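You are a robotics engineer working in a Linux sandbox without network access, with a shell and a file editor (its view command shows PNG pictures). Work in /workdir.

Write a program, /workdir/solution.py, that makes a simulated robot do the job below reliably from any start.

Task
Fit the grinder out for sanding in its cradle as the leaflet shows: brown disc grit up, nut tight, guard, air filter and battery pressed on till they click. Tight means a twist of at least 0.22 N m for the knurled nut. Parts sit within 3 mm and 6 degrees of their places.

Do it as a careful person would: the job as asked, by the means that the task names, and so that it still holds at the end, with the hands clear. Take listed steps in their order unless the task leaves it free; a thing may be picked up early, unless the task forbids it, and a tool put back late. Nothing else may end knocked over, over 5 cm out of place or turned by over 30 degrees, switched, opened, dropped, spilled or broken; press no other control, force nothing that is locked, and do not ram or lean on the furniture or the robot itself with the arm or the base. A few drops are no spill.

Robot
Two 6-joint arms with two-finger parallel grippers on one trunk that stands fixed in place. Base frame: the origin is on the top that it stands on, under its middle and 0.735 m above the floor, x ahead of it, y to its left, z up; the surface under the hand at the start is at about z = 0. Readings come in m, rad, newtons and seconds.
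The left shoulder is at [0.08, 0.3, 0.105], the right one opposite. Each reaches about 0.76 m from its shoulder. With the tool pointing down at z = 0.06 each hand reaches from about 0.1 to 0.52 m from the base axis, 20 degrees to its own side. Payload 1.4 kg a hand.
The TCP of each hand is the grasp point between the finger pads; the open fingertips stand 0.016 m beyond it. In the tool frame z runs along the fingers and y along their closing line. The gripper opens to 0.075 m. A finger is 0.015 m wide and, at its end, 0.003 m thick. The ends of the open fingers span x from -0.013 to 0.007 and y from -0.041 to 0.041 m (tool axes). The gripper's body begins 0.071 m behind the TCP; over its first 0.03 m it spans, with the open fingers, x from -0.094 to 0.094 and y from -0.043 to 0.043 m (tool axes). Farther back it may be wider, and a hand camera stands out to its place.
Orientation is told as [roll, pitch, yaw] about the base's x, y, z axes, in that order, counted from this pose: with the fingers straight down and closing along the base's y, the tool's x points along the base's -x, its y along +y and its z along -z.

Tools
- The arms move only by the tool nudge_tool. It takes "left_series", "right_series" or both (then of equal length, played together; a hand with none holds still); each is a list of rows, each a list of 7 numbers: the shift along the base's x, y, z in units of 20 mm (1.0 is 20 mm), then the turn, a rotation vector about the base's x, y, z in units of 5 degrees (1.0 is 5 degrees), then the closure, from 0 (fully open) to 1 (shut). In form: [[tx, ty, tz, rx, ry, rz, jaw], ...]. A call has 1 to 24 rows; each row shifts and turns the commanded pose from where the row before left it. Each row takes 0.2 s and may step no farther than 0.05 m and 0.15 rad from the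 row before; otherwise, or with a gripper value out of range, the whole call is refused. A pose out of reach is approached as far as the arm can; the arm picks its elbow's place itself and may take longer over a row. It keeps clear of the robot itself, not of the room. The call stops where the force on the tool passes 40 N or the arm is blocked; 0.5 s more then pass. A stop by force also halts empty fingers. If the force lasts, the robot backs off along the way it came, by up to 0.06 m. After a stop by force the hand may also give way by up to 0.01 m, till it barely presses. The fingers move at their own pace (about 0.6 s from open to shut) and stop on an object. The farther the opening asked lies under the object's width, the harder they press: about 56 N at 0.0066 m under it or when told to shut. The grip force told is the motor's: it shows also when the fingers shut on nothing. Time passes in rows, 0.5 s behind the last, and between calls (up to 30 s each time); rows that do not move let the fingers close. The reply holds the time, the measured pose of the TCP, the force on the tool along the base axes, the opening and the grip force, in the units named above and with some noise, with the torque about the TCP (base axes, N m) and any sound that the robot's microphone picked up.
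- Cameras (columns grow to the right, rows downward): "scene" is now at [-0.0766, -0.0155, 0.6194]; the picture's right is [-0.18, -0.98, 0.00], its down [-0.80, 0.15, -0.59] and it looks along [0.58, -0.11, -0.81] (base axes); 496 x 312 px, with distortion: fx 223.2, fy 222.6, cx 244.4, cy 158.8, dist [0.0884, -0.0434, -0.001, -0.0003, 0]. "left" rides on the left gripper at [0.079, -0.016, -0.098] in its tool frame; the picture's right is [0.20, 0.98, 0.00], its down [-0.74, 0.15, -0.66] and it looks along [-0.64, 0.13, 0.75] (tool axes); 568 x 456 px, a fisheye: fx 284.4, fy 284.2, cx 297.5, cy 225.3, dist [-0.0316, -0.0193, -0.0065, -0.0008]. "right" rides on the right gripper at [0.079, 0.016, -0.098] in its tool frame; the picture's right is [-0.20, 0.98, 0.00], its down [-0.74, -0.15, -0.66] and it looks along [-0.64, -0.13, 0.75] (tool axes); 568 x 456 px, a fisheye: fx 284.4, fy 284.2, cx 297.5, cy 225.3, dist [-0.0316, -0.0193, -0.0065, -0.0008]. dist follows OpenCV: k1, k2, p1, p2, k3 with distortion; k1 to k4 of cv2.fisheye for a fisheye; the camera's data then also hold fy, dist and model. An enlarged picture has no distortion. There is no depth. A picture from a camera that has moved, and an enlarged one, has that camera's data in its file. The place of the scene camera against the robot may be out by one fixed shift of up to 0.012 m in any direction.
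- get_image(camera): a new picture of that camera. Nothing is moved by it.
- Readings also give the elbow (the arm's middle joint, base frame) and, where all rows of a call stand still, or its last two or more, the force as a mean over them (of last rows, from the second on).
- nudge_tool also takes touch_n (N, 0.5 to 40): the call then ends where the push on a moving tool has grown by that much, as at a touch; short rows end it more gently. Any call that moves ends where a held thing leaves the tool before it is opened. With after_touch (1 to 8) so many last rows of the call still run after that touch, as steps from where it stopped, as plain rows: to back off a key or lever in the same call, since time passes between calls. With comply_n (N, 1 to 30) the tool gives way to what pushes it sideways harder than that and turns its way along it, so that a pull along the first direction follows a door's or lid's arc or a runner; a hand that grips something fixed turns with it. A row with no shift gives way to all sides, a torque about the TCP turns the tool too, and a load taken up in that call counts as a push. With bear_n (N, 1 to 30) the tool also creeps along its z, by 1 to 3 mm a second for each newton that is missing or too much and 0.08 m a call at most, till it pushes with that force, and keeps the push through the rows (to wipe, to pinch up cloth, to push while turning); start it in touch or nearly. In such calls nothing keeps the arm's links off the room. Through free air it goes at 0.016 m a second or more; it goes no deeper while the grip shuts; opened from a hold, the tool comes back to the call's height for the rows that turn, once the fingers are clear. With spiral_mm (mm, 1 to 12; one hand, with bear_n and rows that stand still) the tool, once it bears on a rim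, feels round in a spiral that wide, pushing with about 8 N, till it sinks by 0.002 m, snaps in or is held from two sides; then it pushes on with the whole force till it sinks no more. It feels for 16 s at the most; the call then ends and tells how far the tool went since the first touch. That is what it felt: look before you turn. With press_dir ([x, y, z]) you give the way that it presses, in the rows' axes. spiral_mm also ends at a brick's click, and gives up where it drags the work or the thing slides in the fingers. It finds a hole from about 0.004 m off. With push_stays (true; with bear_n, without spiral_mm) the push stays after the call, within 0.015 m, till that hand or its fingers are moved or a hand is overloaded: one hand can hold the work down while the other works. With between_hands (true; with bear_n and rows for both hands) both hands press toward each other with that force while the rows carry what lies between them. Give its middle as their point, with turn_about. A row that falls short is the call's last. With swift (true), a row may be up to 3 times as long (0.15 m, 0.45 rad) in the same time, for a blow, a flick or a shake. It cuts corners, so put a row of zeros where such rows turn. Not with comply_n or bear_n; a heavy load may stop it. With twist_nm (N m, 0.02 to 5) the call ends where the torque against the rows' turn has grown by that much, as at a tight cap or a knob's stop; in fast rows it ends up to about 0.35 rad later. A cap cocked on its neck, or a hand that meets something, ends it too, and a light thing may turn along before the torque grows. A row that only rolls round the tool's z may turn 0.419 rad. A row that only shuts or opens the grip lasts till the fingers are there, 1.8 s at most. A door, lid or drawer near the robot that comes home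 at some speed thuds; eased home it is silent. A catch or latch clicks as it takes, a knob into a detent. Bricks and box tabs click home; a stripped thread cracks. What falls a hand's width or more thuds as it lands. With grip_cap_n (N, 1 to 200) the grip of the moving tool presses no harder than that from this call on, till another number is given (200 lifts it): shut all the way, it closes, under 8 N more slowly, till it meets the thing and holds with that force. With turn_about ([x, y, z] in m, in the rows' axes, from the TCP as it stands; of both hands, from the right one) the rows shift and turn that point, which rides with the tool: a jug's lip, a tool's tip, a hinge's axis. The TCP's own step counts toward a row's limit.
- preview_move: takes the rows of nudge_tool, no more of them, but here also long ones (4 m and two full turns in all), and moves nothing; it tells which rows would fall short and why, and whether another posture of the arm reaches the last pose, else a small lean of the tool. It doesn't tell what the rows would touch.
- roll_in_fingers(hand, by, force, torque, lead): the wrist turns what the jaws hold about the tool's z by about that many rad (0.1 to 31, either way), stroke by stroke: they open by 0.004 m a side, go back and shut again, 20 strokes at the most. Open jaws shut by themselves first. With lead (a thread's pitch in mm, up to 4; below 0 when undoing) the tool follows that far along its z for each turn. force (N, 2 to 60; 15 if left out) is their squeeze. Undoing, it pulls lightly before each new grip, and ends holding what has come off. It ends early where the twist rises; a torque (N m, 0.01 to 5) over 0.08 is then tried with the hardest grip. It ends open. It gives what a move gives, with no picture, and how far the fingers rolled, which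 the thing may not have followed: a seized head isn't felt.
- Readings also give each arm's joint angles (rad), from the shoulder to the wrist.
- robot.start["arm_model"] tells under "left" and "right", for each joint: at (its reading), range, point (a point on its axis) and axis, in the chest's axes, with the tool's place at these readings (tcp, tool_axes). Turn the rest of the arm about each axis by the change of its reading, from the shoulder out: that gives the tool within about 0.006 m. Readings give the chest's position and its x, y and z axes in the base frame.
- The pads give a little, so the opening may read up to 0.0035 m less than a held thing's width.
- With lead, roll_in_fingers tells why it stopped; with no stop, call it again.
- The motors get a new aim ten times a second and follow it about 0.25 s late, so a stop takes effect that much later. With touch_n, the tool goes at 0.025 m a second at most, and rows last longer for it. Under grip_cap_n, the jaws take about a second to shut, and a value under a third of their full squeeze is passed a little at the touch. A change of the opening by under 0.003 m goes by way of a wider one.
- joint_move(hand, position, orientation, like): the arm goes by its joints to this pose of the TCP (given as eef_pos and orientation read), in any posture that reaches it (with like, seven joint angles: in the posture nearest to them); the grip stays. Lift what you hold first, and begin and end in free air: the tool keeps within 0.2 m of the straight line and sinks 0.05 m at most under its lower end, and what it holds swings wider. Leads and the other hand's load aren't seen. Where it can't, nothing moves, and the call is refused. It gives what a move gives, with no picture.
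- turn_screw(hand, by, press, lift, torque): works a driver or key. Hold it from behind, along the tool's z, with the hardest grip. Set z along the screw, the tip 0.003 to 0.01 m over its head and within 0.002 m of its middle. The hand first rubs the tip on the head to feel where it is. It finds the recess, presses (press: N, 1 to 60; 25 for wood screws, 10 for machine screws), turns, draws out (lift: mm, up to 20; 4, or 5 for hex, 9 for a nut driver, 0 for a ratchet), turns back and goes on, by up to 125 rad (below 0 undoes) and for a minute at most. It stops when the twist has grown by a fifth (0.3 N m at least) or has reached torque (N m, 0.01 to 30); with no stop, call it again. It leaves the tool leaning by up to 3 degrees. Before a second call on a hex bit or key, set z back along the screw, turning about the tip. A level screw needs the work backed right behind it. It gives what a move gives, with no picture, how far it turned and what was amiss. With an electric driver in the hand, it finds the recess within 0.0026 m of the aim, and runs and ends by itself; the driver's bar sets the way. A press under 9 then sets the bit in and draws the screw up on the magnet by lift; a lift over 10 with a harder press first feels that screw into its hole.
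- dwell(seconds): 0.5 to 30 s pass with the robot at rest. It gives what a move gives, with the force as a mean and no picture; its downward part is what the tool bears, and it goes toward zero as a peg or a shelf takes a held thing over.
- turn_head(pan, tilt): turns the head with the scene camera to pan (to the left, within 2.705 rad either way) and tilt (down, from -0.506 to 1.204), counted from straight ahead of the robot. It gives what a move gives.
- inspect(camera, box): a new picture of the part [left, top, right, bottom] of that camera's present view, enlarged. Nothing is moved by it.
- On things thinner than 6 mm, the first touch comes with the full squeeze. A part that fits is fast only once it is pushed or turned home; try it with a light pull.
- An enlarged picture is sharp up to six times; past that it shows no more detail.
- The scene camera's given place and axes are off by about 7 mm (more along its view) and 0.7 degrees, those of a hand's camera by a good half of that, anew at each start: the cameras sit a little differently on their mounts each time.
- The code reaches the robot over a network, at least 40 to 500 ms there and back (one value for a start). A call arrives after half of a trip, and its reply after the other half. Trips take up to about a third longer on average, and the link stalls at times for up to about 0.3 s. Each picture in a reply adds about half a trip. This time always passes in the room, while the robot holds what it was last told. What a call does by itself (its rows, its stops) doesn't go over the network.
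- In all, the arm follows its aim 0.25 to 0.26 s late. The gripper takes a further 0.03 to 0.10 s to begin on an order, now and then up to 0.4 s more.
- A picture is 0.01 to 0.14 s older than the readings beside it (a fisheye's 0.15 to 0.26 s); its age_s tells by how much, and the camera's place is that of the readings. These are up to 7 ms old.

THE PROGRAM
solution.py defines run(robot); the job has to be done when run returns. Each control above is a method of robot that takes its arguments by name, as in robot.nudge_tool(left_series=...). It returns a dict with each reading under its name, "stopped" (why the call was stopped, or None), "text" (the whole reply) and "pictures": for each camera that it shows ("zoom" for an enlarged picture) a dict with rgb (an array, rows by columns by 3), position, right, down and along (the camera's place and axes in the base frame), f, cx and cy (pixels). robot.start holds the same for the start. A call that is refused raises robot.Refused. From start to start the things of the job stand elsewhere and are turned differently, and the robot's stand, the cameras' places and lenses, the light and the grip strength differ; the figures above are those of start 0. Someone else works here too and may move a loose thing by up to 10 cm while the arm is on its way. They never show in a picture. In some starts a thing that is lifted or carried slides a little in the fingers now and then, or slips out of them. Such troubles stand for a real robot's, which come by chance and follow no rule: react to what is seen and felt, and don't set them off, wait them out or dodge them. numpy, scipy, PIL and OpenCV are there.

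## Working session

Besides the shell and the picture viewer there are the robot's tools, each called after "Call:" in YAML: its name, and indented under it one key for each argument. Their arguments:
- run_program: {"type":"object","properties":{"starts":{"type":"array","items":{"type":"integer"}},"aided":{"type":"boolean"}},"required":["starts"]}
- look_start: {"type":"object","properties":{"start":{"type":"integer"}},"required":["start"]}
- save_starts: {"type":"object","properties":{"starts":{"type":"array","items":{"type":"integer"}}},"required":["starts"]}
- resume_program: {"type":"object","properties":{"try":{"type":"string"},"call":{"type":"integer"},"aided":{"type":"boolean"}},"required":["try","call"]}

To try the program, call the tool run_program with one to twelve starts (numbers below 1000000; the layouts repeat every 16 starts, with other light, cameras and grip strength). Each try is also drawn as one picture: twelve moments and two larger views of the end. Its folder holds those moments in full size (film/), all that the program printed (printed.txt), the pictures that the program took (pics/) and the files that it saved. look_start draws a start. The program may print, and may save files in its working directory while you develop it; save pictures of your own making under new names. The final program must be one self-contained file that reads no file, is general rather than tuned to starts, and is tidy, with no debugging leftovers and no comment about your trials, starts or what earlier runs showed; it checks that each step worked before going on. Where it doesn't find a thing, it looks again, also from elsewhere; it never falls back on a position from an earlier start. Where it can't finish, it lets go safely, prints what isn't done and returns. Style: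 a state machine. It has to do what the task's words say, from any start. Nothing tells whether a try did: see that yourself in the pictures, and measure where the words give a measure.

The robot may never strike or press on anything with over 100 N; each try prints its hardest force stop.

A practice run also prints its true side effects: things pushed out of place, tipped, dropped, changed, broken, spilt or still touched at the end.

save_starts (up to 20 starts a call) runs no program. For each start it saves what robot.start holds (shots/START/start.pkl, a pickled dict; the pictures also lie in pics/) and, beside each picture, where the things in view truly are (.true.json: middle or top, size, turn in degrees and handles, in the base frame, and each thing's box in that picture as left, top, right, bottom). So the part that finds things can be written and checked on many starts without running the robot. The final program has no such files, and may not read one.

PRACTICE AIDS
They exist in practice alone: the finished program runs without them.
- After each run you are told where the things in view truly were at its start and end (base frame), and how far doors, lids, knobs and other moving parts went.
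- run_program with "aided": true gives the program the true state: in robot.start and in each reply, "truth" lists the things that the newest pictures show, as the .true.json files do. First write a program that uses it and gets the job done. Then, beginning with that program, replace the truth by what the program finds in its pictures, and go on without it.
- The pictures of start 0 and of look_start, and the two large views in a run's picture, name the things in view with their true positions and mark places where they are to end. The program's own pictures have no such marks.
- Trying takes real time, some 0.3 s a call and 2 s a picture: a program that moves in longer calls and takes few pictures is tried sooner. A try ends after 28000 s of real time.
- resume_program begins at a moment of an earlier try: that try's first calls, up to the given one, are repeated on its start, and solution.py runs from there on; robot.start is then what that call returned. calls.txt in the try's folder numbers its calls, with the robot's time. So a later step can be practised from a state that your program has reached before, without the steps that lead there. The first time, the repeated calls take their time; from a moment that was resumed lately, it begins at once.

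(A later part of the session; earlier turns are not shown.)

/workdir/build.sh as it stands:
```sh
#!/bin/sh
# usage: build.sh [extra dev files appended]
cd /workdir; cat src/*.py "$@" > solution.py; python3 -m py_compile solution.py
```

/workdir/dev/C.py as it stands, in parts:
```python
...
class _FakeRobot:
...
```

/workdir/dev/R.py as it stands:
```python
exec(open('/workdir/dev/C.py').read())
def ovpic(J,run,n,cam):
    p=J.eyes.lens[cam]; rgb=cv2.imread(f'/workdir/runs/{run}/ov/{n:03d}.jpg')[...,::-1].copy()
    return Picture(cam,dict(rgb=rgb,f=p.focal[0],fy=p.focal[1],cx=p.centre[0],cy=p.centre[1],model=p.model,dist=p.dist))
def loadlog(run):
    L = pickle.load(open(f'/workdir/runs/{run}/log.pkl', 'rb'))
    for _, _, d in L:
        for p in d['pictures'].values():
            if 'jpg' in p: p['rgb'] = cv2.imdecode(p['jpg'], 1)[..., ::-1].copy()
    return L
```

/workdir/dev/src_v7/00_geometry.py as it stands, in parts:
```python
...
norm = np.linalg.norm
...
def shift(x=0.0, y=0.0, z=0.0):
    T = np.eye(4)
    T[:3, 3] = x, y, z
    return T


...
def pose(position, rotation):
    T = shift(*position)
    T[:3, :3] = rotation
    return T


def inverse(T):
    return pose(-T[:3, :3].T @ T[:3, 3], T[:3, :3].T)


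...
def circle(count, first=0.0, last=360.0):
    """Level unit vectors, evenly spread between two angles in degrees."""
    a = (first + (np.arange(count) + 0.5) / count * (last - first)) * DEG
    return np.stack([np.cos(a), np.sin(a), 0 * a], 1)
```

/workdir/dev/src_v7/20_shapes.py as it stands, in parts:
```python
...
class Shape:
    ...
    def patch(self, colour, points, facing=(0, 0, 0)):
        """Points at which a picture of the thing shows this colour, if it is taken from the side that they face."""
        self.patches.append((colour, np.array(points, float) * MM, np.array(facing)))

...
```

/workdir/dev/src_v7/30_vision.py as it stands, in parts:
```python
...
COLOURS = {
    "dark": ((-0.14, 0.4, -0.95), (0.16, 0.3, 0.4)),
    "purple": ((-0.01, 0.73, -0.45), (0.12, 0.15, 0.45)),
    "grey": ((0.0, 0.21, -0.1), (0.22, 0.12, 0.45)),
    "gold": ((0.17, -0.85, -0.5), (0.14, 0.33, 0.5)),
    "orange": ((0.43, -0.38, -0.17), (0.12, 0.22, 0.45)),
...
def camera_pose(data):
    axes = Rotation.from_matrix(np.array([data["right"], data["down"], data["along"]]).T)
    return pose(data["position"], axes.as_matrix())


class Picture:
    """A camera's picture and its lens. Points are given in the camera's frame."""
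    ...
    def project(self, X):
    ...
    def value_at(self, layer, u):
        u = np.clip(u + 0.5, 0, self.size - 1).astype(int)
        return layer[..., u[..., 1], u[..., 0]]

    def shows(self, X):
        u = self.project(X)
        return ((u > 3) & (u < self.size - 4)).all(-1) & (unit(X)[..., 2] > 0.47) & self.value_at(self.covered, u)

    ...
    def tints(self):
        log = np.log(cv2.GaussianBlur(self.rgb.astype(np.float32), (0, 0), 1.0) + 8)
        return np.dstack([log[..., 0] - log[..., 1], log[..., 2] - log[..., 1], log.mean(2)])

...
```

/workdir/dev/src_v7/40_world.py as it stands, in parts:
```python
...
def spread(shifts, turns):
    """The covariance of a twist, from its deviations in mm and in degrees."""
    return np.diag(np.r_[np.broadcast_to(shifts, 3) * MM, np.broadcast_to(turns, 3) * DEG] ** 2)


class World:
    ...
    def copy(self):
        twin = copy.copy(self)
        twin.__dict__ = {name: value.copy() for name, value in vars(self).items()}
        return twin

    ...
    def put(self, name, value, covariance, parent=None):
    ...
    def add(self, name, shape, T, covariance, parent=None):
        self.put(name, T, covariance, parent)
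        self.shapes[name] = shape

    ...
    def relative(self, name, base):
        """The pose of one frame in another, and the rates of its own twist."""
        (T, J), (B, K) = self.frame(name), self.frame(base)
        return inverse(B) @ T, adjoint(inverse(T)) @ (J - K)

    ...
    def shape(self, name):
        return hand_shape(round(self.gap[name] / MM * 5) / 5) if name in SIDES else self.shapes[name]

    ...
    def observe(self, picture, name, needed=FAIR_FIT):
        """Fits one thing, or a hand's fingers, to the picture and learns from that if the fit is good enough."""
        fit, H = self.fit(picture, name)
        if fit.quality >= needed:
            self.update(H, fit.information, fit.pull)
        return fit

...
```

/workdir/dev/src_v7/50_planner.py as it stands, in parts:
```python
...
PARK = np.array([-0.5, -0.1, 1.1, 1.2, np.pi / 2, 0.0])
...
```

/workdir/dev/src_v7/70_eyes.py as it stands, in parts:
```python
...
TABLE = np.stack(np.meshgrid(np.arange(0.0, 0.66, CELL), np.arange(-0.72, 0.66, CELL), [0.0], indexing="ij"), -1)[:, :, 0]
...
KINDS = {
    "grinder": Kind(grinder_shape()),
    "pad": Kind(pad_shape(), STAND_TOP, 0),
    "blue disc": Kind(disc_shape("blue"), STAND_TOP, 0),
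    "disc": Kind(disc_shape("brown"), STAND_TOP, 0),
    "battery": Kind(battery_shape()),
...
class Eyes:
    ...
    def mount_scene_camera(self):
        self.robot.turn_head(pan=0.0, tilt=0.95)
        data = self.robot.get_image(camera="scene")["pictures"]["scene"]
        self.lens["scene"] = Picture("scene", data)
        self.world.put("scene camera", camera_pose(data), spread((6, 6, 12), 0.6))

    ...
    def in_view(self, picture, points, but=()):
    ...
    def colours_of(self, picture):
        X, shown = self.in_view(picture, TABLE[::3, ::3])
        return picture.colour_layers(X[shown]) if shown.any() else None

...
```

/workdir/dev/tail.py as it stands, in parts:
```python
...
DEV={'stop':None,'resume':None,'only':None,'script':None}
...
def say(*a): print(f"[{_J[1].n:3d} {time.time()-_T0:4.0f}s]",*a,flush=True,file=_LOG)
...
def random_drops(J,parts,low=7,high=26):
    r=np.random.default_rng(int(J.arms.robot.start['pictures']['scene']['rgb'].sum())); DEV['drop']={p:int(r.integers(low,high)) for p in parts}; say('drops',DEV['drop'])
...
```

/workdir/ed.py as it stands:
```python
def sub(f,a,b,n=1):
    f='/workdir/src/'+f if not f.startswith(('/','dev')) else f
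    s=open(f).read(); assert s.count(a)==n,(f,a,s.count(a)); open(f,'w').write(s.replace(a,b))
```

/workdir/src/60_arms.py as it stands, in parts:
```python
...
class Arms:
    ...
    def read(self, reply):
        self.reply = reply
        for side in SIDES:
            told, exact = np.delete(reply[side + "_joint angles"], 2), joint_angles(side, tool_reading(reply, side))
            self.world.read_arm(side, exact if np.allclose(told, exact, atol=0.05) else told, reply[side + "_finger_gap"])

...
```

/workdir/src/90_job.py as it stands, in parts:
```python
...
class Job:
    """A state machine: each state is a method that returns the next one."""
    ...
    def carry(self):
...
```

View /tmp/a.png

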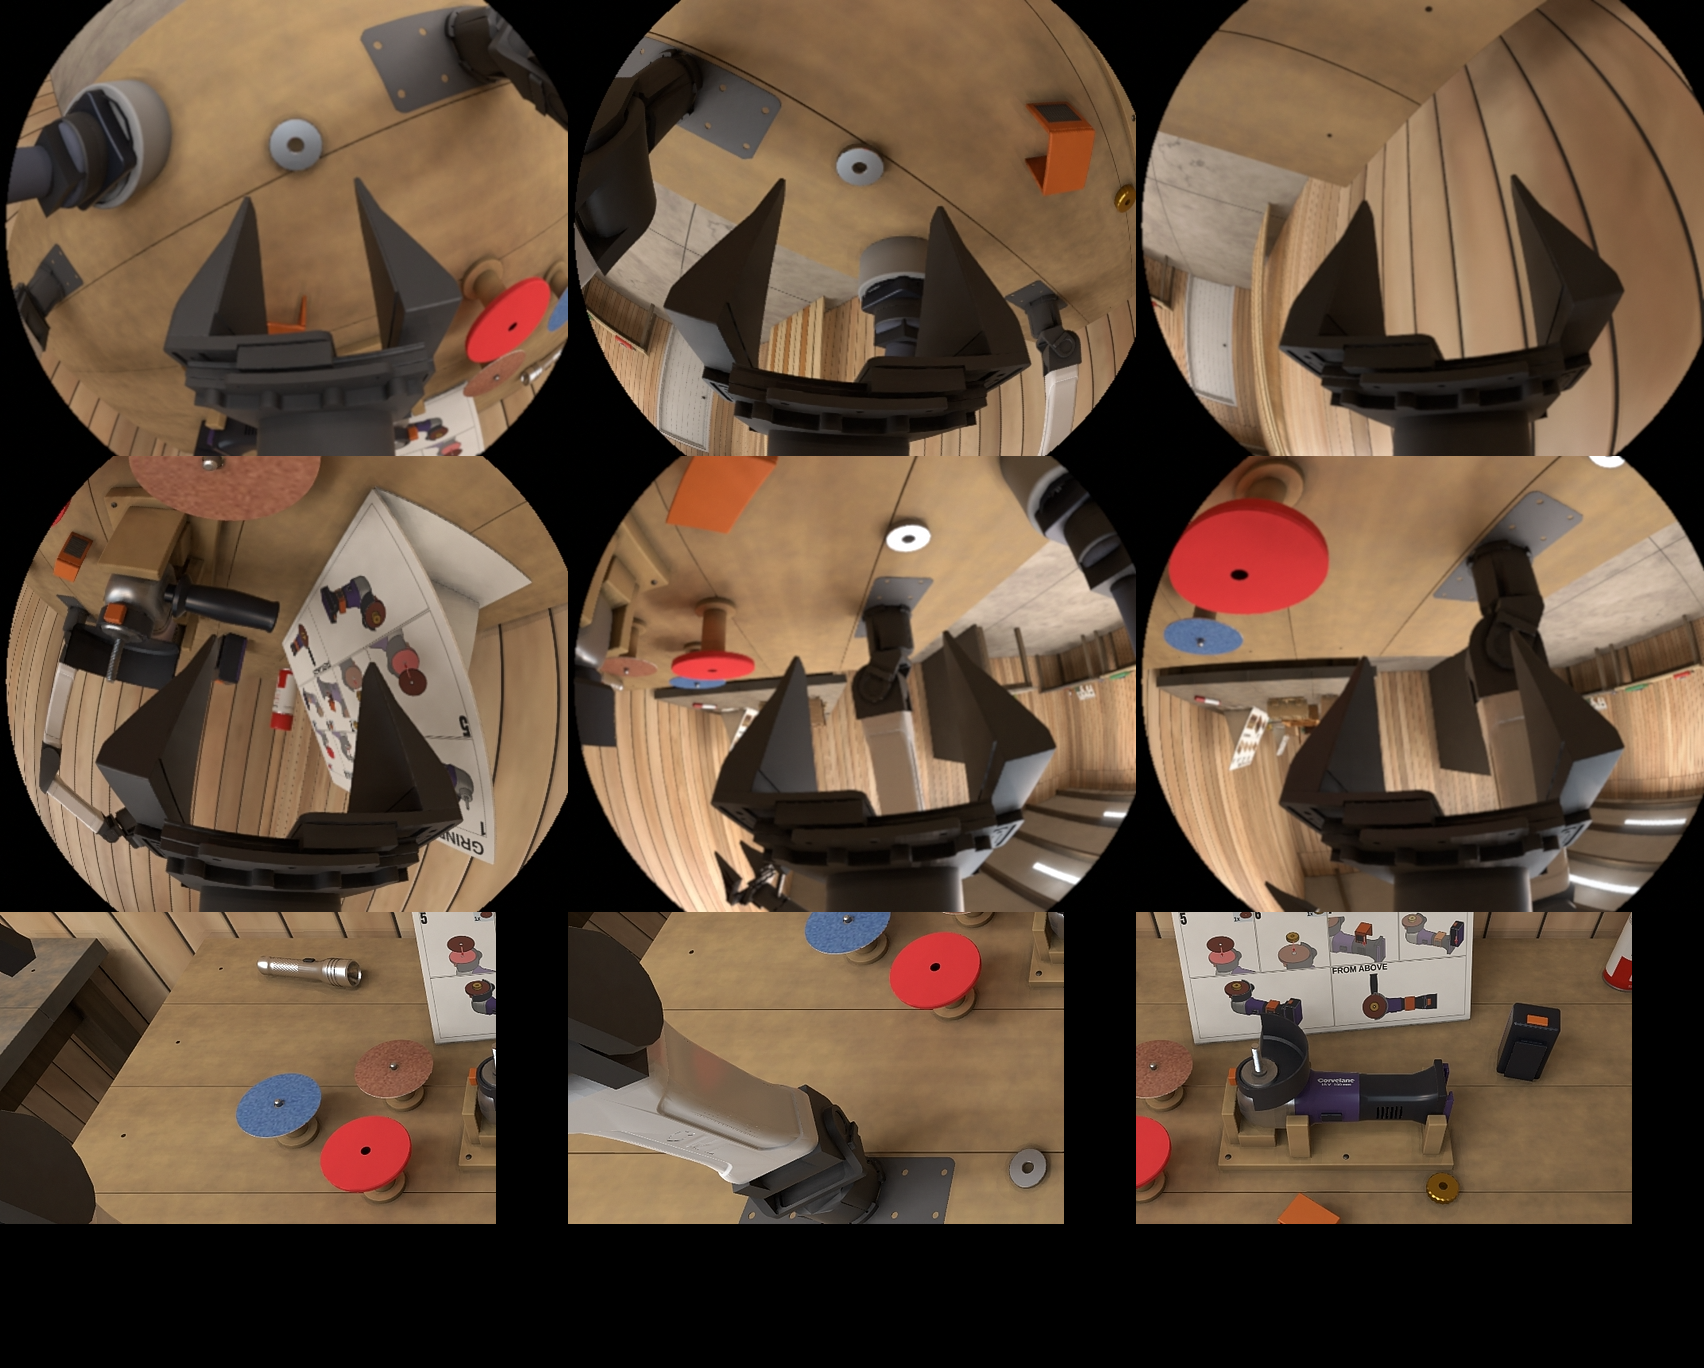

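```bash
cd /workdir && ./build.sh; grep -n "def colour_layers" -B2 -A32 src/30_vision.py; cat dev/C.py | head -20; cat runs/055_start230/pics/124_left.json | tr -d ' \n'
```

```text
124-        return np.dstack([log[..., 0] - log[..., 1], log[..., 2] - log[..., 1], log.mean(2)])
125-
126:    def colour_layers(self, table):
127-        """For each colour, how well each pixel has it; the points given lie on the bare table."""
128-        tints = self.tints()
129-        tints -= np.median(self.value_at(np.moveaxis(tints, 2, 0), self.project(table)), 1)
130-        return {name: np.exp(-0.125 * (((tints - np.float32(middle)) / np.float32(spread)) ** 2).sum(2) ** 2)
131-                for name, (middle, spread) in COLOURS.items()}
132-
133-
134-def pixel_spread(rates, covariance):
135-    return np.sqrt(np.einsum("nai,ij,naj->n", rates, covariance, rates).mean() / 2)
136-
137-
138-def rough_fit(picture, u, normals, rates, covariance, seed=0):
139-    """Cross-entropy search for the twist that lays the edges best on the picture."""
140-    random = np.random.default_rng(seed)
141-    some = random.permutation(len(u))[:300]
142-    u, normals, rates = u[some], normals[some], rates[some]
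143-    prior, mean = np.linalg.inv(covariance), np.zeros(6)
144-    for count in (2000, 600, 600, 600, 600):
145-        blur = min((1.5, 2.5, 4.0, 7.0), key=lambda b: abs(b - pixel_spread(rates, covariance) / 4))
146-        twists = np.vstack([mean, random.multivariate_normal(mean, covariance, count, method="eigh")])
147-        scores = picture.edge_match(u + np.einsum("nai,ki->kna", rates, twists), normals, blur)
148-        best = twists[np.argsort(0.002 * (twists @ prior * twists).sum(1) - scores)[:30]]
149-        mean, covariance = best[:8].mean(0), np.cov(best.T) + 0.15 * covariance
150-    return best[0]
151-
152-
153-@dataclass
154-class Fit:
155-    """What a picture tells about a twist, in information form; quality is the share of the edges that were found."""
156-    quality: float = 0.0
157-    count: int = 0
158-    information: np.ndarray = None
exec(open('/workdir/dev/D.py').read())
import gzip
class _FakeRobot:
    start=dict({s+k:v for s in SIDES for k,v in(('_eef_pos',[.4,0.3*SIDES[s],.1]),('_orientation',[0,0,0]),('_finger_gap',0.07),('_force',[0,0,0]),('_joint angles',[0,0.4,0,1.3,1.4,1.5,0]))},text='')
def cp(run,call):
    f=(glob.glob(f'/workdir/runs/{run}/cp/{call:03d}.gz')+glob.glob(f'/workdir/runs/{run}*/cp/{call:03d}.gz'))[0]; d=pickle.load(gzip.open(f))
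    J=Job(_FakeRobot()); W=J.world; W.__dict__.update(d['world'])
    W.shapes={n:KINDS[n].shape if n in KINDS else cradle_shape() if n=='cradle' else leaflet_shape(d['leaf']) if n=='leaflet' else stand_shape() for n in d['shapes']}
    if d.get('gr'): g=Shape(); g.samples,g.solids=d['gr']; g.patches=KINDS['grinder'].shape.patches; W.shapes['grinder']=g.finish()
    J.arms.__dict__.update(d['arms']); J.eyes.unseen=d['unseen']; J.eyes.lens={c:Picture(c,p) for c,p in d['lens'].items()}
    J.__dict__.update(d['job']); J.truth=d['truth']
    J.takes={s:Take(**dict(t,grip=Grip(**t['grip']))) for s,t in d.get('takes',{J.side:d.get('take')}).items() if t}
    return J
{"position":[0.1861,0.1899,0.1854],"right":[0.6158,-0.7879,-0.0042],"down":[-0.4662,-0.3687,0.8042],"along":[-0.6352,-0.4933,-0.5943],"f":284.4,"cx":297.5,"cy":225.3,"fy":284.2,"dist":[-0.0316,-0.0193,-0.0065,-0.0008],"model":"fisheye","age_s":0.166}
```

```bash
cd /workdir && grep -n "^COLOURS" -A14 src/*.py; sed -n 118,125p src/30_vision.py; cat > /tmp/t.py <<'EOF'
exec(open('/workdir/dev/R.py').read())
import json
from PIL import Image
def load(f,cam):
    d=json.load(open(f+'.json')); d['rgb']=np.array(Image.open(f+'.png').convert('RGB')); return d,Picture(cam,d)
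B='/workdir/runs/055_start230/pics/'
for f in sorted(glob.glob(B+'*_left.png')+glob.glob(B+'*_right.png')):
    n=int(f.split('/')[-1][:3])
    if not 97<n<310: continue
    cam=f.split('_')[-1][:-4]
    d,p=load(f[:-4],cam)
    J=Job(_FakeRobot()); W=J.world; E=J.eyes
    W.joints['left']=W.joints['right']=PARK.copy()
    W.put(cam+' camera',camera_pose(d),spread(0.1,0.1))
    X=carry(inverse(camera_pose(d)),np.array([[0.082,0.124,0.004]]))
    if not p.shows(X)[0] or X[0,1]>0.25*X[0,2]: continue
    col=E.colours_of(p)
    W.add('flange',KINDS['flange'].shape,shift(0.082,0.124,0),spread((15,15,8),5))
    fit=W.observe(p,'flange'); T=W.relative('flange',cam+' camera')[0]
    u=p.project(carry(T,KINDS['flange'].shape.patches[0][1]))
    t=p.tints(); X,shown=E.in_view(p,TABLE[::3,::3]); t-=np.median(p.value_at(np.moveaxis(t,2,0),p.project(X[shown])),1)
    print(n,cam,'q %.2f n %d'%(fit.quality,fit.count),W.pose('flange')[:3,3]*1000,'grey %.2f'%p.value_at(col['grey'],u).mean(),np.round(np.median(p.value_at(np.moveaxis(t,2,0),u),1),2).tolist())
EOF
python3 /tmp/t.py
```

```text
src/30_vision.py:6:COLOURS = {
src/30_vision.py-7-    "dark": ((-0.14, 0.4, -0.95), (0.16, 0.3, 0.4)),
src/30_vision.py-8-    "purple": ((-0.01, 0.73, -0.45), (0.12, 0.15, 0.45)),
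src/30_vision.py-9-    "grey": ((0.0, 0.21, -0.1), (0.22, 0.12, 0.45)),
src/30_vision.py-10-    "gold": ((0.17, -0.85, -0.5), (0.14, 0.33, 0.5)),
src/30_vision.py-11-    "orange": ((0.43, -0.38, -0.17), (0.12, 0.22, 0.45)),
src/30_vision.py-12-    "red": ((1.05, 0.26, -0.45), (0.3, 0.24, 0.75)),
src/30_vision.py-13-    "brown": ((0.2, 0.08, -0.09), (0.07, 0.09, 0.35)),
src/30_vision.py-14-    "blue": ((-0.45, 0.61, 0.1), (0.14, 0.17, 0.45)),
src/30_vision.py-15-    "white": ((-0.17, 0.28, 0.5), (0.09, 0.11, 0.28)),
src/30_vision.py-16-}
src/30_vision.py-17-
src/30_vision.py-18-
src/30_vision.py-19-def camera_pose(data):
src/30_vision.py-20-    axes = Rotation.from_matrix(np.array([data["right"], data["down"], data["along"]]).T)
        peaks = peaks[best]
        weights = peaks ** 2 / (peaks ** 2 + 0.06 ** 2) * np.sqrt(peaks / (peaks[:, :1] + 1e-9))
        return best[1] - reach + np.clip(fine, -1, 1), weights

    def tints(self):
        log = np.log(cv2.GaussianBlur(self.rgb.astype(np.float32), (0, 0), 1.0) + 8)
        return np.dstack([log[..., 0] - log[..., 1], log[..., 2] - log[..., 1], log.mean(2)])

98 right q 0.83 n 78 [ 79.3056 142.6263  -8.1345] grey 0.30 [-0.23999999463558197, 0.36000001430511475, 0.17000000178813934]
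124 left q 0.75 n 109 [61.5962 99.5247  7.2289] grey 0.25 [-0.23999999463558197, 0.36000001430511475, 0.2800000011920929]
148 left q 0.76 n 109 [62.9    99.8254  9.9592] grey 0.91 [-0.15000000596046448, 0.27000001072883606, -0.019999999552965164]
154 right q 0.69 n 109 [ 74.1531 152.2929   6.1991] grey 0.03 [-0.23999999463558197, 0.3100000023841858, 0.7599999904632568]
157 right q 0.77 n 109 [ 80.1083 153.6041  12.0372] grey 0.01 [-0.23999999463558197, 0.3199999928474426, 0.7699999809265137]
162 right q 0.73 n 106 [ 72.743  153.3097   7.7944] grey 0.01 [-0.25, 0.33000001311302185, 0.8100000023841858]
186 left q 0.76 n 109 [61.7608 98.7655  8.8314] grey 0.96 [-0.12999999523162842, 0.25, -0.03999999910593033]
192 right q 0.76 n 110 [ 74.7573 143.7894   0.335 ] grey 0.07 [-0.2199999988079071, 0.28999999165534973, 0.7200000286102295]
225 left q 0.75 n 109 [61.7588 99.0917  8.6053] grey 0.69 [-0.1899999976158142, 0.3100000023841858, 0.07000000029802322]
230 right q 0.77 n 110 [ 75.2064 149.7403   2.9028] grey 0.03 [-0.23999999463558197, 0.3100000023841858, 0.75]
233 right q 0.78 n 109 [ 69.8493 147.8981   2.5804] grey 0.08 [-0.23000000417232513, 0.30000001192092896, 0.6800000071525574]
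262 left q 0.76 n 109 [61.9584 99.1204  9.1824] grey 0.95 [-0.14000000059604645, 0.25999999046325684, -0.05000000074505806]
268 right q 0.76 n 109 [ 73.803  142.5928  -0.4102] grey 0.07 [-0.23000000417232513, 0.28999999165534973, 0.7300000190734863]
281 left q 0.77 n 111 [ 93.2804 121.2146 -13.2223] grey 0.94 [-0.10000000149011612, 0.20000000298023224, -0.28999999165534973]
285 left q 0.72 n 107 [ 51.2296 104.1686   2.5546] grey 0.38 [-0.019999999552965164, 0.0, 0.029999999329447746]
290 left q 0.86 n 78 [ 76.4937 103.8289   0.638 ] grey 0.13 [-0.23999999463558197, 0.3499999940395355, 0.5199999809265137]
```

```bash
cd /workdir && grep -n '"grey"\|"white"' src/*.py | cut -c1-150; cat > /tmp/t.py <<'EOF'
exec(open('/workdir/dev/R.py').read())
from multiprocessing import Pool
def one(run):
    out=[]
    try: L=pickle.load(open(f'/workdir/runs/{run}/log.pkl','rb'))
    except Exception: return out
    c=None
    for i,(n,a,d) in enumerate(L[:90]):
        for t in d.get('truth') or []:
            if 'flange' in t['name']: c=np.array(t['centre'])
        if n!='get_image' or c is None or c[2]>0.006: continue
        cam=a['camera']
        if cam=='scene': continue
        pd=d['pictures'][cam]; pd['rgb']=cv2.imdecode(pd['jpg'],1)[...,::-1].copy() if 'jpg' in pd else pd['rgb']
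        p=Picture(cam,pd); J=Job(_FakeRobot()); W=J.world; E=J.eyes
        W.joints['left']=W.joints['right']=PARK.copy(); W.put(cam+' camera',camera_pose(pd),spread(0.1,0.1))
        X=carry(inverse(camera_pose(pd)),c[None])
        if not p.shows(X)[0] or X[0,1]>0.25*X[0,2] or norm(X)>0.4: continue
        col=E.colours_of(p)
        W.add('flange',KINDS['flange'].shape,shift(*c[:2],0),spread((12,12,6),4))
        fit=W.observe(p,'flange'); T=W.relative('flange',cam+' camera')[0]
        if fit.quality<0.62: continue
        u=p.project(carry(T,KINDS['flange'].shape.patches[0][1]))
        t=p.tints(); X,shown=E.in_view(p,TABLE[::3,::3]); t-=np.median(p.value_at(np.moveaxis(t,2,0),p.project(X[shown])),1)
        out.append((run,i,fit.quality,p.value_at(col['grey'],u).mean(),*np.median(p.value_at(np.moveaxis(t,2,0),u),1)))
    return out
runs=[r.split('/')[-2] for r in sorted(glob.glob('/workdir/runs/0[345]*/log.pkl'))][-110:]
with Pool(8) as P: R=sum(P.map(one,runs),[])
pickle.dump(R,open('/tmp/tints.pkl','wb'))
print(len(R), 'low',sum(r[3]<0.5 for r in R))
for r in R:
    if r[3]<0.5: print(r[0],r[1],*('%.2f'%v for v in r[2:]))
EOF
OMP_NUM_THREADS=1 OPENBLAS_NUM_THREADS=1 timeout 400 python3 /tmp/t.py | head -70; nproc
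```

```text
src/20_shapes.py:168:    s.patch("grey", lattice((-12, 0, 12, 24), (-14, 0, 14), (80, 98)))
src/20_shapes.py:222:    s.patch("grey", np.vstack([R * circle(12) + 7.6 * EZ for R in (9, 15)]))
src/20_shapes.py:260:    for paint, facing in ((colour, EZ), ("white", -EZ)):
src/30_vision.py:9:    "grey": ((0.0, 0.21, -0.1), (0.22, 0.12, 0.45)),
src/30_vision.py:15:    "white": ((-0.17, 0.28, 0.5), (0.09, 0.11, 0.28)),
src/70_eyes.py:184:            self.find_leaflet(picture, colours["white"])
184 low 55
038_start89 24 0.62 0.45 -0.01 0.07 -0.04
038_start89 42 0.76 0.00 -0.04 0.02 0.84
046_start10 12 0.74 0.01 -0.23 0.34 0.77
046_start14 20 0.72 0.18 -0.17 0.36 0.12
046_start15 12 0.79 0.34 -0.15 0.28 0.57
047_start0 85 0.80 0.34 -0.01 0.05 0.08
047_start10 12 0.74 0.01 -0.23 0.33 0.78
047_start15 12 0.77 0.35 -0.15 0.28 0.56
047_start4 52 0.68 0.41 -0.05 0.04 0.25
047_start4 67 0.78 0.29 -0.03 0.01 0.20
047_start4 86 0.68 0.19 -0.03 0.01 0.28
048_start179 38 0.71 0.18 0.01 -0.02 -0.29
048_start182 74 0.85 0.44 -0.23 0.35 0.08
048_start184 18 0.67 0.07 -0.21 0.29 0.84
048_start185 37 0.76 0.01 -0.04 -0.02 0.79
048_start185 67 0.70 0.11 -0.04 -0.01 0.34
048_start187 72 0.73 0.01 -0.21 0.27 1.01
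048_start190 51 0.77 0.04 0.51 0.14 -0.15
048_start191 12 0.78 0.32 -0.16 0.29 0.54
048_start192 12 0.74 0.28 -0.17 0.29 0.57
050_start160 12 0.76 0.34 -0.17 0.29 0.50
050_start208 12 0.75 0.20 -0.20 0.31 0.60
050_start209 49 0.76 0.00 0.62 0.08 0.66
050_start209 54 0.76 0.00 0.58 0.08 0.73
050_start209 56 0.78 0.00 0.59 0.08 0.77
050_start209 58 0.77 0.00 0.58 0.06 0.77
050_start209 60 0.77 0.00 0.58 0.07 0.76
050_start209 63 0.77 0.00 0.44 0.07 0.86
050_start214 75 0.85 0.48 -0.22 0.33 0.14
050_start218 12 0.71 0.02 -0.27 0.33 0.76
050_start219 73 0.74 0.06 -0.21 0.20 0.79
053_start107 75 0.68 0.09 -0.19 0.25 0.77
053_start175 12 0.81 0.41 -0.16 0.29 0.50
053_start195 34 0.74 0.09 0.03 -0.04 -0.23
053_start195 89 0.74 0.45 0.01 0.02 -0.13
053_start300 33 0.72 0.01 -0.18 0.26 0.98
053_start300 36 0.73 0.00 -0.20 0.23 1.27
053_start300 38 0.74 0.00 -0.18 0.24 1.19
053_start300 40 0.76 0.00 -0.18 0.24 1.16
053_start300 42 0.74 0.00 -0.18 0.24 1.26
053_start300 44 0.77 0.00 -0.21 0.23 1.37
053_start300 47 0.79 0.00 -0.18 0.22 1.52
053_start301 12 0.73 0.11 -0.22 0.31 0.62
053_start302 42 0.80 0.13 0.47 0.13 -0.18
053_start303 12 0.77 0.23 -0.17 0.28 0.62
053_start304 12 0.80 0.46 -0.17 0.27 0.48
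053_start305 48 0.75 0.00 0.64 0.07 0.60
053_start305 51 0.64 0.00 0.58 0.06 0.62
053_start305 53 0.70 0.00 0.64 0.06 0.63
053_start305 55 0.74 0.00 0.66 0.07 0.60
053_start305 57 0.74 0.00 0.56 0.06 0.59
053_start307 37 0.68 0.17 0.01 -0.03 -0.28
053_start59 81 0.76 0.01 -0.21 0.27 0.97
054_start310 62 0.73 0.22 -0.23 0.25 0.58
054_start311 56 0.75 0.06 0.07 -0.05 -0.01
2
```

```bash
cd /workdir && sed -n 1,8p src/30_vision.py && PYTHONPATH=. python3 - <<'EOF'
from ed import sub
sub('30_vision.py','''    "white": ((-0.17, 0.28, 0.5), (0.09, 0.11, 0.28)),
}
''','''    "white": ((-0.17, 0.28, 0.5), (0.09, 0.11, 0.28)),
    "glare": ((-0.2, 0.29, 0.7), (0.07, 0.09, 0.55)),
    "red glare": ((0.57, 0.07, 0.7), (0.11, 0.07, 0.25)),
}
STEEL_COLOURS = ("grey", "glare", "red glare")
''')
sub('30_vision.py','''        return {name: np.exp(-0.125 * (((tints - np.float32(middle)) / np.float32(spread)) ** 2).sum(2) ** 2)
                for name, (middle, spread) in COLOURS.items()}
''','''        layers = {name: np.exp(-0.125 * (((tints - np.float32(middle)) / np.float32(spread)) ** 2).sum(2) ** 2)
                  for name, (middle, spread) in COLOURS.items()}
        return dict(layers, steel=np.max([layers[name] for name in STEEL_COLOURS], 0))
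''')
sub('20_shapes.py','''s.patch("grey", np.vstack([R * circle(12) + 7.6''','''s.patch("steel", np.vstack([R * circle(12) + 7.6''')
EOF
grep -n "confirm\|guesses" dev/tail.py | cut -c1-250
cat > /tmp/x.py <<'EOF'
DEV['skip']=1; DEV['setbacks']=9; DEV['cap']=700; DEV['only']=['flange']
DEV['script']=lambda J,s:(random_drops(J,['flange'],4,9),s)[1]
_rf=Eyes.rate_fallen
_cf=Eyes.confirm
def _confirm2(E,pic,col,name,gs):
    def rf(E,w,p,c,n):
        b=w.pose(n)[:3,3].copy(); q=w.copy().fit(p,n)[0]; r=_rf(E,w,p,c,n); say('      conf',b*1000,'->',w.pose(n)[:3,3]*1000,f'q{q.quality:.2f} r{r:.2f}'); return r
    Eyes.rate_fallen=rf
    try: return _cf(E,pic,col,name,gs)
    finally: Eyes.rate_fallen=_rf
Eyes.confirm=_confirm2
EOF
./go.py -f /tmp/x.py
```

```text
# ---------------------------------------------------------------------------------------------------------------------
# Pictures, and fitting shapes to them
# ---------------------------------------------------------------------------------------------------------------------

# Middle and spread of each colour against the table's, in log(red / green), log(blue / green) and log(brightness).
COLOURS = {
    "dark": ((-0.14, 0.4, -0.95), (0.16, 0.3, 0.4)),
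    "purple": ((-0.01, 0.73, -0.45), (0.12, 0.15, 0.45)),
```

Call:
run_program:
  starts: [230,300,305,59,218,301]
  aided: true

```text
start 230: the program ran to its end; ended at 263 s after 104 calls; force stops 0; side effects: none; picture: runs/056_start230/film.png
truly, at the start (base frame, m): steel flange middle [0.082, 0.124, 0.004], turned -48.0 degrees; red backing pad middle [0.28, 0.24, 0.069], turned -90.0 degrees; brown sanding disc middle [0.42, 0.24, 0.061], turned -90.0 degrees; black guard middle [0.346, -0.379, 0.027], turned -16.0 degrees; knurled nut middle [0.271, -0.128, 0.007], turned -115.0 degrees; orange air filter middle [0.212, 0.032, 0.022], turned -35.0 degrees; battery pack middle [0.472, -0.26, 0.05], turned -13.0 degrees; blue sanding disc middle [0.36, 0.37, 0.061], turned -90.0 degrees; cordless grinder middle [0.411, -0.006, 0.096], turned -90.0 degrees; torch middle [0.67, 0.44, 0.022], turned -102.0 degrees; lid middle [0.67, -0.47, 0.153], turned -80.0 degrees; penetrating oil can middle [0.67, -0.47, 0.081], turned -80.0 degrees; leaflet middle [0.639, 0.017, 0.133], turned -83.0 degrees
truly, at the end (base frame, m): steel flange middle [0.36, 0.09, 0.13], turned 142.0 degrees; red backing pad middle [0.28, 0.24, 0.069], turned -90.0 degrees; brown sanding disc middle [0.42, 0.24, 0.061], turned -90.0 degrees; black guard middle [0.346, -0.379, 0.027], turned -16.0 degrees; knurled nut middle [0.271, -0.128, 0.007], turned -115.0 degrees; orange air filter middle [0.212, 0.032, 0.022], turned -35.0 degrees; battery pack middle [0.472, -0.26, 0.05], turned -13.0 degrees; blue sanding disc middle [0.36, 0.37, 0.061], turned -90.0 degrees; lid middle [0.67, -0.47, 0.153], turned -80.0 degrees; penetrating oil can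 middle [0.67, -0.47, 0.081], turned -80.0 degrees
Setback: the steel flange is not in the hand.

start 300: the program ran to its end; ended at 183 s after 82 calls; force stops 0; side effects: none; picture: runs/056_start300/film.png
truly, at the start (base frame, m): steel flange middle [0.097, 0.07, 0.004], turned -26.0 degrees; red backing pad middle [0.28, 0.24, 0.069], turned -90.0 degrees; brown sanding disc middle [0.42, 0.24, 0.061], turned -90.0 degrees; black guard middle [0.28, -0.272, 0.027], turned 137.0 degrees; knurled nut middle [0.272, -0.019, 0.007], turned 124.0 degrees; orange air filter middle [0.417, -0.274, 0.022], turned -17.0 degrees; battery pack middle [0.503, -0.194, 0.05], turned -141.0 degrees; blue sanding disc middle [0.36, 0.37, 0.061], turned -90.0 degrees; cordless grinder middle [0.411, -0.006, 0.096], turned -90.0 degrees; torch middle [0.67, 0.44, 0.022], turned -102.0 degrees; lid middle [0.67, -0.47, 0.153], turned -80.0 degrees; penetrating oil can middle [0.67, -0.47, 0.081], turned -80.0 degrees; leaflet middle [0.658, -0.048, 0.133], turned -89.0 degrees
truly, at the end (base frame, m): steel flange middle [0.36, 0.09, 0.13], turned -108.0 degrees; red backing pad middle [0.28, 0.24, 0.069], turned -90.0 degrees; brown sanding disc middle [0.42, 0.24, 0.061], turned -90.0 degrees; black guard middle [0.28, -0.272, 0.027], turned 137.0 degrees; knurled nut middle [0.272, -0.019, 0.007], turned 124.0 degrees; orange air filter middle [0.417, -0.274, 0.022], turned -17.0 degrees; battery pack middle [0.503, -0.194, 0.05], turned -141.0 degrees; blue sanding disc middle [0.36, 0.37, 0.061], turned -90.0 degrees; lid middle [0.67, -0.47, 0.153], turned -80.0 degrees
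Setback: the steel flange is not in the hand.

start 305: the program ran to its end; ended at 166 s after 78 calls; force stops 0; side effects: none; picture: runs/056_start305/film.png
truly, at the start (base frame, m): steel flange middle [0.276, 0.173, 0.004], turned 78.0 degrees; red backing pad middle [0.28, 0.24, 0.069], turned -90.0 degrees; brown sanding disc middle [0.42, 0.24, 0.061], turned -90.0 degrees; black guard middle [0.193, -0.317, 0.027], turned -173.0 degrees; knurled nut middle [0.316, -0.274, 0.007], turned 83.0 degrees; orange air filter middle [0.197, -0.071, 0.022], turned 14.0 degrees; battery pack middle [0.512, -0.333, 0.05], turned 126.0 degrees; blue sanding disc middle [0.36, 0.37, 0.061], turned -90.0 degrees; cordless grinder middle [0.411, -0.006, 0.096], turned -90.0 degrees; torch middle [0.67, 0.44, 0.022], turned -102.0 degrees; leaflet middle [0.631, 0.068, 0.133], turned -94.0 degrees; lid middle [0.67, -0.47, 0.153], turned -80.0 degrees; penetrating oil can middle [0.67, -0.47, 0.081], turned -80.0 degrees
truly, at the end (base frame, m): steel flange middle [0.36, 0.09, 0.13], turned -24.0 degrees; red backing pad middle [0.28, 0.241, 0.069], turned -92.0 degrees; brown sanding disc middle [0.42, 0.24, 0.061], turned -90.0 degrees; black guard middle [0.193, -0.317, 0.027], turned -173.0 degrees; knurled nut middle [0.316, -0.274, 0.007], turned 83.0 degrees; orange air filter middle [0.197, -0.071, 0.022], turned 14.0 degrees; battery pack middle [0.512, -0.333, 0.05], turned 126.0 degrees; blue sanding disc middle [0.36, 0.37, 0.061], turned -90.0 degrees; lid middle [0.67, -0.47, 0.153], turned -80.0 degrees; penetrating oil can middle [0.67, -0.47, 0.081], turned -80.0 degrees
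Setback: the steel flange is not in the hand.

start 59: the program ran to its end; ended at 170 s after 81 calls; force stops 0; side effects: none; picture: runs/056_start59/film.png
truly, at the start (base frame, m): steel flange middle [0.296, -0.198, 0.004], turned 159.0 degrees; red backing pad middle [0.28, 0.29, 0.069], turned -90.0 degrees; brown sanding disc middle [0.42, 0.29, 0.061], turned -90.0 degrees; black guard middle [0.213, -0.313, 0.027], turned 72.0 degrees; knurled nut middle [0.21, 0.049, 0.007], turned -42.0 degrees; orange air filter middle [0.217, -0.164, 0.022], turned -76.0 degrees; battery pack middle [0.476, -0.143, 0.05], turned -49.0 degrees; blue sanding disc middle [0.36, 0.42, 0.061], turned -90.0 degrees; cordless grinder middle [0.411, 0.044, 0.096], turned -90.0 degrees; lid middle [0.67, -0.42, 0.153], turned -80.0 degrees; penetrating oil can middle [0.67, -0.42, 0.081], turned -80.0 degrees; torch middle [0.67, 0.49, 0.022], turned -102.0 degrees; leaflet middle [0.635, 0.014, 0.133], turned -92.0 degrees
truly, at the end (base frame, m): steel flange middle [0.36, 0.14, 0.13], turned 111.0 degrees; red backing pad middle [0.28, 0.29, 0.069], turned -90.0 degrees; brown sanding disc middle [0.42, 0.29, 0.061], turned -90.0 degrees; black guard middle [0.213, -0.313, 0.027], turned 72.0 degrees; knurled nut middle [0.21, 0.049, 0.007], turned -42.0 degrees; orange air filter middle [0.217, -0.164, 0.022], turned -76.0 degrees; battery pack middle [0.476, -0.143, 0.05], turned -49.0 degrees; blue sanding disc middle [0.36, 0.42, 0.061], turned -90.0 degrees; lid middle [0.67, -0.42, 0.153], turned -80.0 degrees; penetrating oil can middle [0.67, -0.42, 0.081], turned -80.0 degrees
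Setback: the steel flange is not in the hand.

start 218: the program ran to its end; ended at 141 s after 72 calls; force stops 0; side effects: none; picture: runs/056_start218/film.png
truly, at the start (base frame, m): steel flange middle [0.16, 0.165, 0.004], turned -163.0 degrees; red backing pad middle [0.28, 0.34, 0.069], turned -90.0 degrees; brown sanding disc middle [0.42, 0.34, 0.061], turned -90.0 degrees; black guard middle [0.084, -0.142, 0.027], turned -138.0 degrees; knurled nut middle [0.453, 0.198, 0.007], turned 120.0 degrees; orange air filter middle [0.262, -0.087, 0.022], turned -127.0 degrees; battery pack middle [0.43, -0.123, 0.05], turned 140.0 degrees; blue sanding disc middle [0.36, 0.47, 0.061], turned -90.0 degrees; cordless grinder middle [0.411, 0.094, 0.096], turned -90.0 degrees; lid middle [0.67, -0.37, 0.153], turned -80.0 degrees; penetrating oil can middle [0.67, -0.37, 0.081], turned -80.0 degrees; torch middle [0.67, 0.54, 0.022], turned -102.0 degrees; leaflet middle [0.643, 0.0, 0.133], turned -89.0 degrees
truly, at the end (base frame, m): steel flange middle [0.36, 0.189, 0.13], turned 39.0 degrees; red backing pad middle [0.28, 0.34, 0.069], turned -90.0 degrees; brown sanding disc middle [0.42, 0.34, 0.061], turned -90.0 degrees; black guard middle [0.084, -0.142, 0.027], turned -138.0 degrees; orange air filter middle [0.262, -0.087, 0.022], turned -127.0 degrees; battery pack middle [0.43, -0.123, 0.05], turned 140.0 degrees; blue sanding disc middle [0.36, 0.47, 0.061], turned -90.0 degrees; lid middle [0.67, -0.37, 0.153], turned -80.0 degrees; penetrating oil can middle [0.67, -0.37, 0.081], turned -80.0 degrees
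Setback: the steel flange is not in the hand.

start 301: the program ran to its end; ended at 142 s after 72 calls; force stops 0; side effects: none; picture: runs/056_start301/film.png
truly, at the start (base frame, m): steel flange middle [0.173, 0.08, 0.004], turned -133.0 degrees; red backing pad middle [0.28, 0.24, 0.069], turned -90.0 degrees; brown sanding disc middle [0.42, 0.24, 0.061], turned -90.0 degrees; black guard middle [0.134, -0.172, 0.027], turned -97.0 degrees; knurled nut middle [0.356, -0.3, 0.007], turned 121.0 degrees; orange air filter middle [0.457, -0.182, 0.022], turned 104.0 degrees; battery pack middle [0.234, -0.042, 0.05], turned 46.0 degrees; blue sanding disc middle [0.36, 0.37, 0.061], turned -90.0 degrees; cordless grinder middle [0.411, -0.006, 0.096], turned -90.0 degrees; torch middle [0.67, 0.44, 0.022], turned -102.0 degrees; lid middle [0.67, -0.47, 0.153], turned -80.0 degrees; penetrating oil can middle [0.67, -0.47, 0.081], turned -80.0 degrees; leaflet middle [0.646, 0.069, 0.133], turned -85.0 degrees
truly, at the end (base frame, m): steel flange middle [0.36, 0.09, 0.13], turned -80.0 degrees; red backing pad middle [0.28, 0.24, 0.069], turned -90.0 degrees; brown sanding disc middle [0.42, 0.24, 0.061], turned -90.0 degrees; black guard middle [0.134, -0.172, 0.027], turned -97.0 degrees; knurled nut middle [0.356, -0.3, 0.007], turned 121.0 degrees; orange air filter middle [0.457, -0.182, 0.022], turned 104.0 degrees; battery pack middle [0.234, -0.042, 0.05], turned 46.0 degrees; blue sanding disc middle [0.36, 0.37, 0.061], turned -90.0 degrees; lid middle [0.67, -0.47, 0.153], turned -80.0 degrees; penetrating oil can middle [0.67, -0.47, 0.081], turned -80.0 degrees
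Setback: the steel flange is not in the hand.
```

```bash
cd /workdir && for s in 230 300 305 59 218 301; do echo $s; grep -h "conf\|DROPPED\|== find\|== approach\|about" runs/056_start$s/dev.txt | sed 's/  */ /g' | cut -c1-170 | sed -n '/DROPPED/,$p' | head -24; done
```

```text
230
[ 25 72s] DROPPED flange [ 71. 122.1 65. ]
[ 26 74s] == find ['flange'] left TRUE [ 83. 119. 4.] z0 tilt 0 yaw -48.0 gap 0.0 F [ 1.5 -0.6 -2.4]
[ 39 106s] about left True grinder:0.74/271 cradle:0.72/303 disc:0.82/65 battery:0.67/153 filter:0.82/122 d [ 0. -0.5 -1. ] [-1. 0.1 -0.1]
[ 39 106s] conf [487. 107.3 53.5] -> [487. 107.3 53.5] q0.21 r0.00
[ 39 106s] conf [ 79.6 126.1 -16.5] -> [ 79.6 126.1 -16.5] q0.00 r0.00
[ 42 123s] about left True cradle:0.70/295 guard:0.78/205 filter:0.78/133 nut:0.77/118 d [-0.9 -0. -0.2] [ 0.5 -0.2 -0.1]
[ 42 124s] conf [ 79.6 126.1 -16.5] -> [ 74.5 120.8 -5.6] q0.46 r0.00
[ 44 138s] about left True grinder:0.55/275 cradle:0.72/451 pad:0.69/125 disc:0.78/90 battery:0.77/112 guard:0.71/195 filter:0.80/141 nut:0.65/118 d [ 0.3 -2.2 0.1] [0.1 
[ 44 138s] conf [ 72.1 120.7 1.3] -> [ 72.3 120.4 3.8] q0.73 r0.99
[ 44 138s] conf [ 72.8 122.3 5. ] -> [ 72.8 122.3 5. ] q0.34 r0.00
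[ 44 138s] conf [ 68.8 116.7 2.1] -> [ 68.8 116.7 2.1] q0.34 r0.00
[ 44 138s] conf [ 72.1 120.7 1.3] -> [ 72.3 120.4 3.8] q0.73 r0.99
[ 44 138s] == approach ['flange'] left TRUE [ 83. 119. 4.] z0 tilt 0 yaw -48.0 gap 74.9 F [ 0.7 -2.4 1.8]
[ 49 157s] about right True pad:0.84/125 blue disc:0.85/40 disc:0.70/73 guard:0.73/172 filter:0.83/44 flange:0.79/81 d [0.6 1. 4.5] [-0. -0.9 -0.4]
[ 65 215s] == approach ['flange'] right TRUE [ 150. -161. 4.] z0 tilt 0 yaw 48.0 gap 49.7 F [ 1.2 -1. -3.5]
[ 70 230s] about left True guard:0.78/82 nut:0.80/66 flange:0.76/106 d [ 2.3 -1.6 0.7] [ 0.3 -0.2 0.2]
300
[ 26 75s] DROPPED flange [111.2 69.8 51.1]
[ 30 82s] == find ['flange'] left TRUE [99. 67. 4.] z0 tilt 0 yaw -26.0 gap 5.9 F [-4. 2.2 -2.3]
[ 44 116s] about left True grinder:0.55/287 cradle:0.66/358 guard:0.84/155 nut:0.78/117 d [-0.4 -1.3 0.5] [-0.7 0.3 -0.2]
[ 44 116s] conf [112.7 67.4 -18. ] -> [106.7 66.4 -0.8] q0.77 r1.04
[ 44 116s] conf [112.7 67.4 -18. ] -> [106.7 66.4 -0.8] q0.77 r1.04
[ 44 116s] == approach ['flange'] left TRUE [99. 67. 4.] z0 tilt 0 yaw -26.0 gap 74.9 F [ 3. -1.5 2.2]
[ 49 132s] about right True pad:0.76/61 flange:0.79/109 d [-0.4 -2.7 -4.7] [ 0.6 -0.8 0.4]
305
[ 28 76s] DROPPED flange [278.1 138.5 59.1]
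[ 31 81s] == find ['flange'] right TRUE [275. 154. 4.] z0 tilt 0 yaw 79.0 gap 5.9 F [-0.5 1.4 -3.6]
[ 45 112s] about right True grinder:0.74/281 cradle:0.71/261 pad:0.81/125 blue disc:0.84/78 disc:0.79/45 d [-1.3 0.2 -1.3] [-0.1 -0.1 0.1]
[ 45 112s] conf [285.2 156.2 -13.7] -> [277.9 155.5 -3.4] q0.80 r0.93
[ 45 112s] conf [285.2 156.2 -13.7] -> [277.9 155.5 -3.4] q0.80 r0.93
[ 45 112s] == approach ['flange'] right TRUE [275. 154. 4.] z0 tilt 0 yaw 79.0 gap 74.9 F [ 0.2 -0.1 3. ]
[ 51 128s] about left True grinder:0.62/315 cradle:0.66/370 pad:0.81/126 guard:0.71/175 filter:0.76/89 nut:0.67/85 flange:0.78/78 d [-2.1 -3.1 2.1] [-0.8 -0.5 -0.6]
59
[ 26 71s] DROPPED flange [ 289.1 -200.1 47.5]
[ 27 73s] == find ['flange'] left TRUE [ 299. -199. 4.] z0 tilt 0 yaw 159.0 gap 0.0 F [-1.2 1.8 -3.7]
[ 40 102s] about right True grinder:0.57/216 cradle:0.75/443 pad:0.79/132 blue disc:0.87/69 battery:0.67/253 guard:0.75/119 filter:0.78/133 nut:0.79/118 d [ 1.6 -0.9 0.9]
[ 40 102s] conf [ 306.4 -212. -16.9] -> [ 306.4 -212. -16.9] q0.28 r0.00
[ 40 103s] conf [ 308.2 -211.9 -19. ] -> [ 298.9 -205.7 -11.5] q0.58 r0.64
[ 44 121s] about left True grinder:0.73/127 battery:0.78/192 guard:0.79/134 filter:0.69/132 d [ 0.7 -0.1 -0.3] [0.1 0.4 0. ]
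[ 44 122s] conf [ 292.9 -200. -6.2] -> [ 288.9 -205.6 -2.1] q0.76 r1.01
[ 44 122s] conf [ 298.9 -194.2 -2.1] -> [ 292.7 -199.3 2.9] q0.43 r0.00
[ 44 122s] conf [ 298.9 -194.2 -2.1] -> [ 292.9 -199.6 3.1] q0.43 r0.00
[ 44 122s] conf [ 293.2 -199.6 -2.1] -> [ 293.2 -199.6 -2.1] q0.39 r0.00
[ 44 122s] conf [ 293.3 -199.8 -1.9] -> [ 293.3 -199.8 -1.9] q0.41 r0.00
[ 44 122s] conf [ 569.3 -670. 17.2] -> [ 569.3 -670. 17.2] q0.00 r0.00
[ 44 122s] conf [ 292.9 -200. -6.2] -> [ 288.9 -205.6 -2.1] q0.76 r1.01
[ 44 122s] == approach ['flange'] left TRUE [ 299. -199. 4.] z0 tilt 0 yaw 159.0 gap 75.0 F [-5.6 8.2 -5.3]
[ 49 137s] about right True cradle:0.67/229 pad:0.67/95 battery:0.67/204 filter:0.76/142 nut:0.66/113 flange:0.72/107 d [-1.7 -1.6 -1.1] [-0.7 0. -0.2]
218
[ 28 75s] DROPPED flange [158.8 160. 65.7]
[ 29 77s] == find ['flange'] left TRUE [160. 155. 4.] z0 tilt 0 yaw -171.0 gap 0.3 F [-0.5 -1.1 -3.3]
[ 43 112s] about left True cradle:0.69/160 guard:0.73/121 filter:0.74/138 d [0.1 0.7 0.1] [0.3 0.3 0.2]
[ 43 112s] conf [168.5 158.6 -22.5] -> [158.5 153.5 -0.6] q0.76 r0.87
[ 43 112s] conf [168.5 158.6 -22.5] -> [158.5 153.5 -0.6] q0.76 r0.87
[ 43 112s] == approach ['flange'] left TRUE [160. 155. 4.] z0 tilt 0 yaw -171.0 gap 74.8 F [ 0. -1.9 1. ]
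[ 46 120s] about left True grinder:0.73/343 cradle:0.74/377 battery:0.80/90 flange:0.82/78 d [ 0.2 -1.3 0.9] [ 0.2 -0.5 -0.1]
301
[ 25 68s] DROPPED flange [172.7 86.2 56.1]
[ 26 70s] == find ['flange'] left TRUE [173. 80. 4.] z0 tilt 0 yaw -131.0 gap 0.2 F [ 0.5 0.5 -3. ]
[ 40 102s] about left True grinder:0.60/216 cradle:0.72/202 battery:0.81/139 d [-0.9 -0.7 -0.4] [-0.3 0. -0.4]
[ 40 102s] conf [189.7 88.1 -40.6] -> [189.7 88.1 -40.6] q0.15 r0.00
[ 42 115s] about left True grinder:0.69/211 cradle:0.74/394 pad:0.86/79 disc:0.84/47 battery:0.79/230 guard:0.81/81 nut:0.66/117 d [ 0.9 -0.7 0.7] [ 0.2 -0.7 0.7]
[ 42 115s] conf [169.8 80.1 -4.4] -> [172.9 82.1 0.3] q0.74 r0.99
[ 42 115s] conf [169.8 80.1 -4.4] -> [172.9 82.1 0.3] q0.74 r0.99
[ 42 115s] == approach ['flange'] left TRUE [173. 80. 4.] z0 tilt 0 yaw -131.0 gap 75.3 F [ 1.8 -4.5 3.1]
[ 44 120s] about left True grinder:0.67/158 cradle:0.76/423 battery:0.78/193 guard:0.78/110 flange:0.77/109 d [-0.2 0.2 -1.4] [ 0.4 -0.1 0.3]
```

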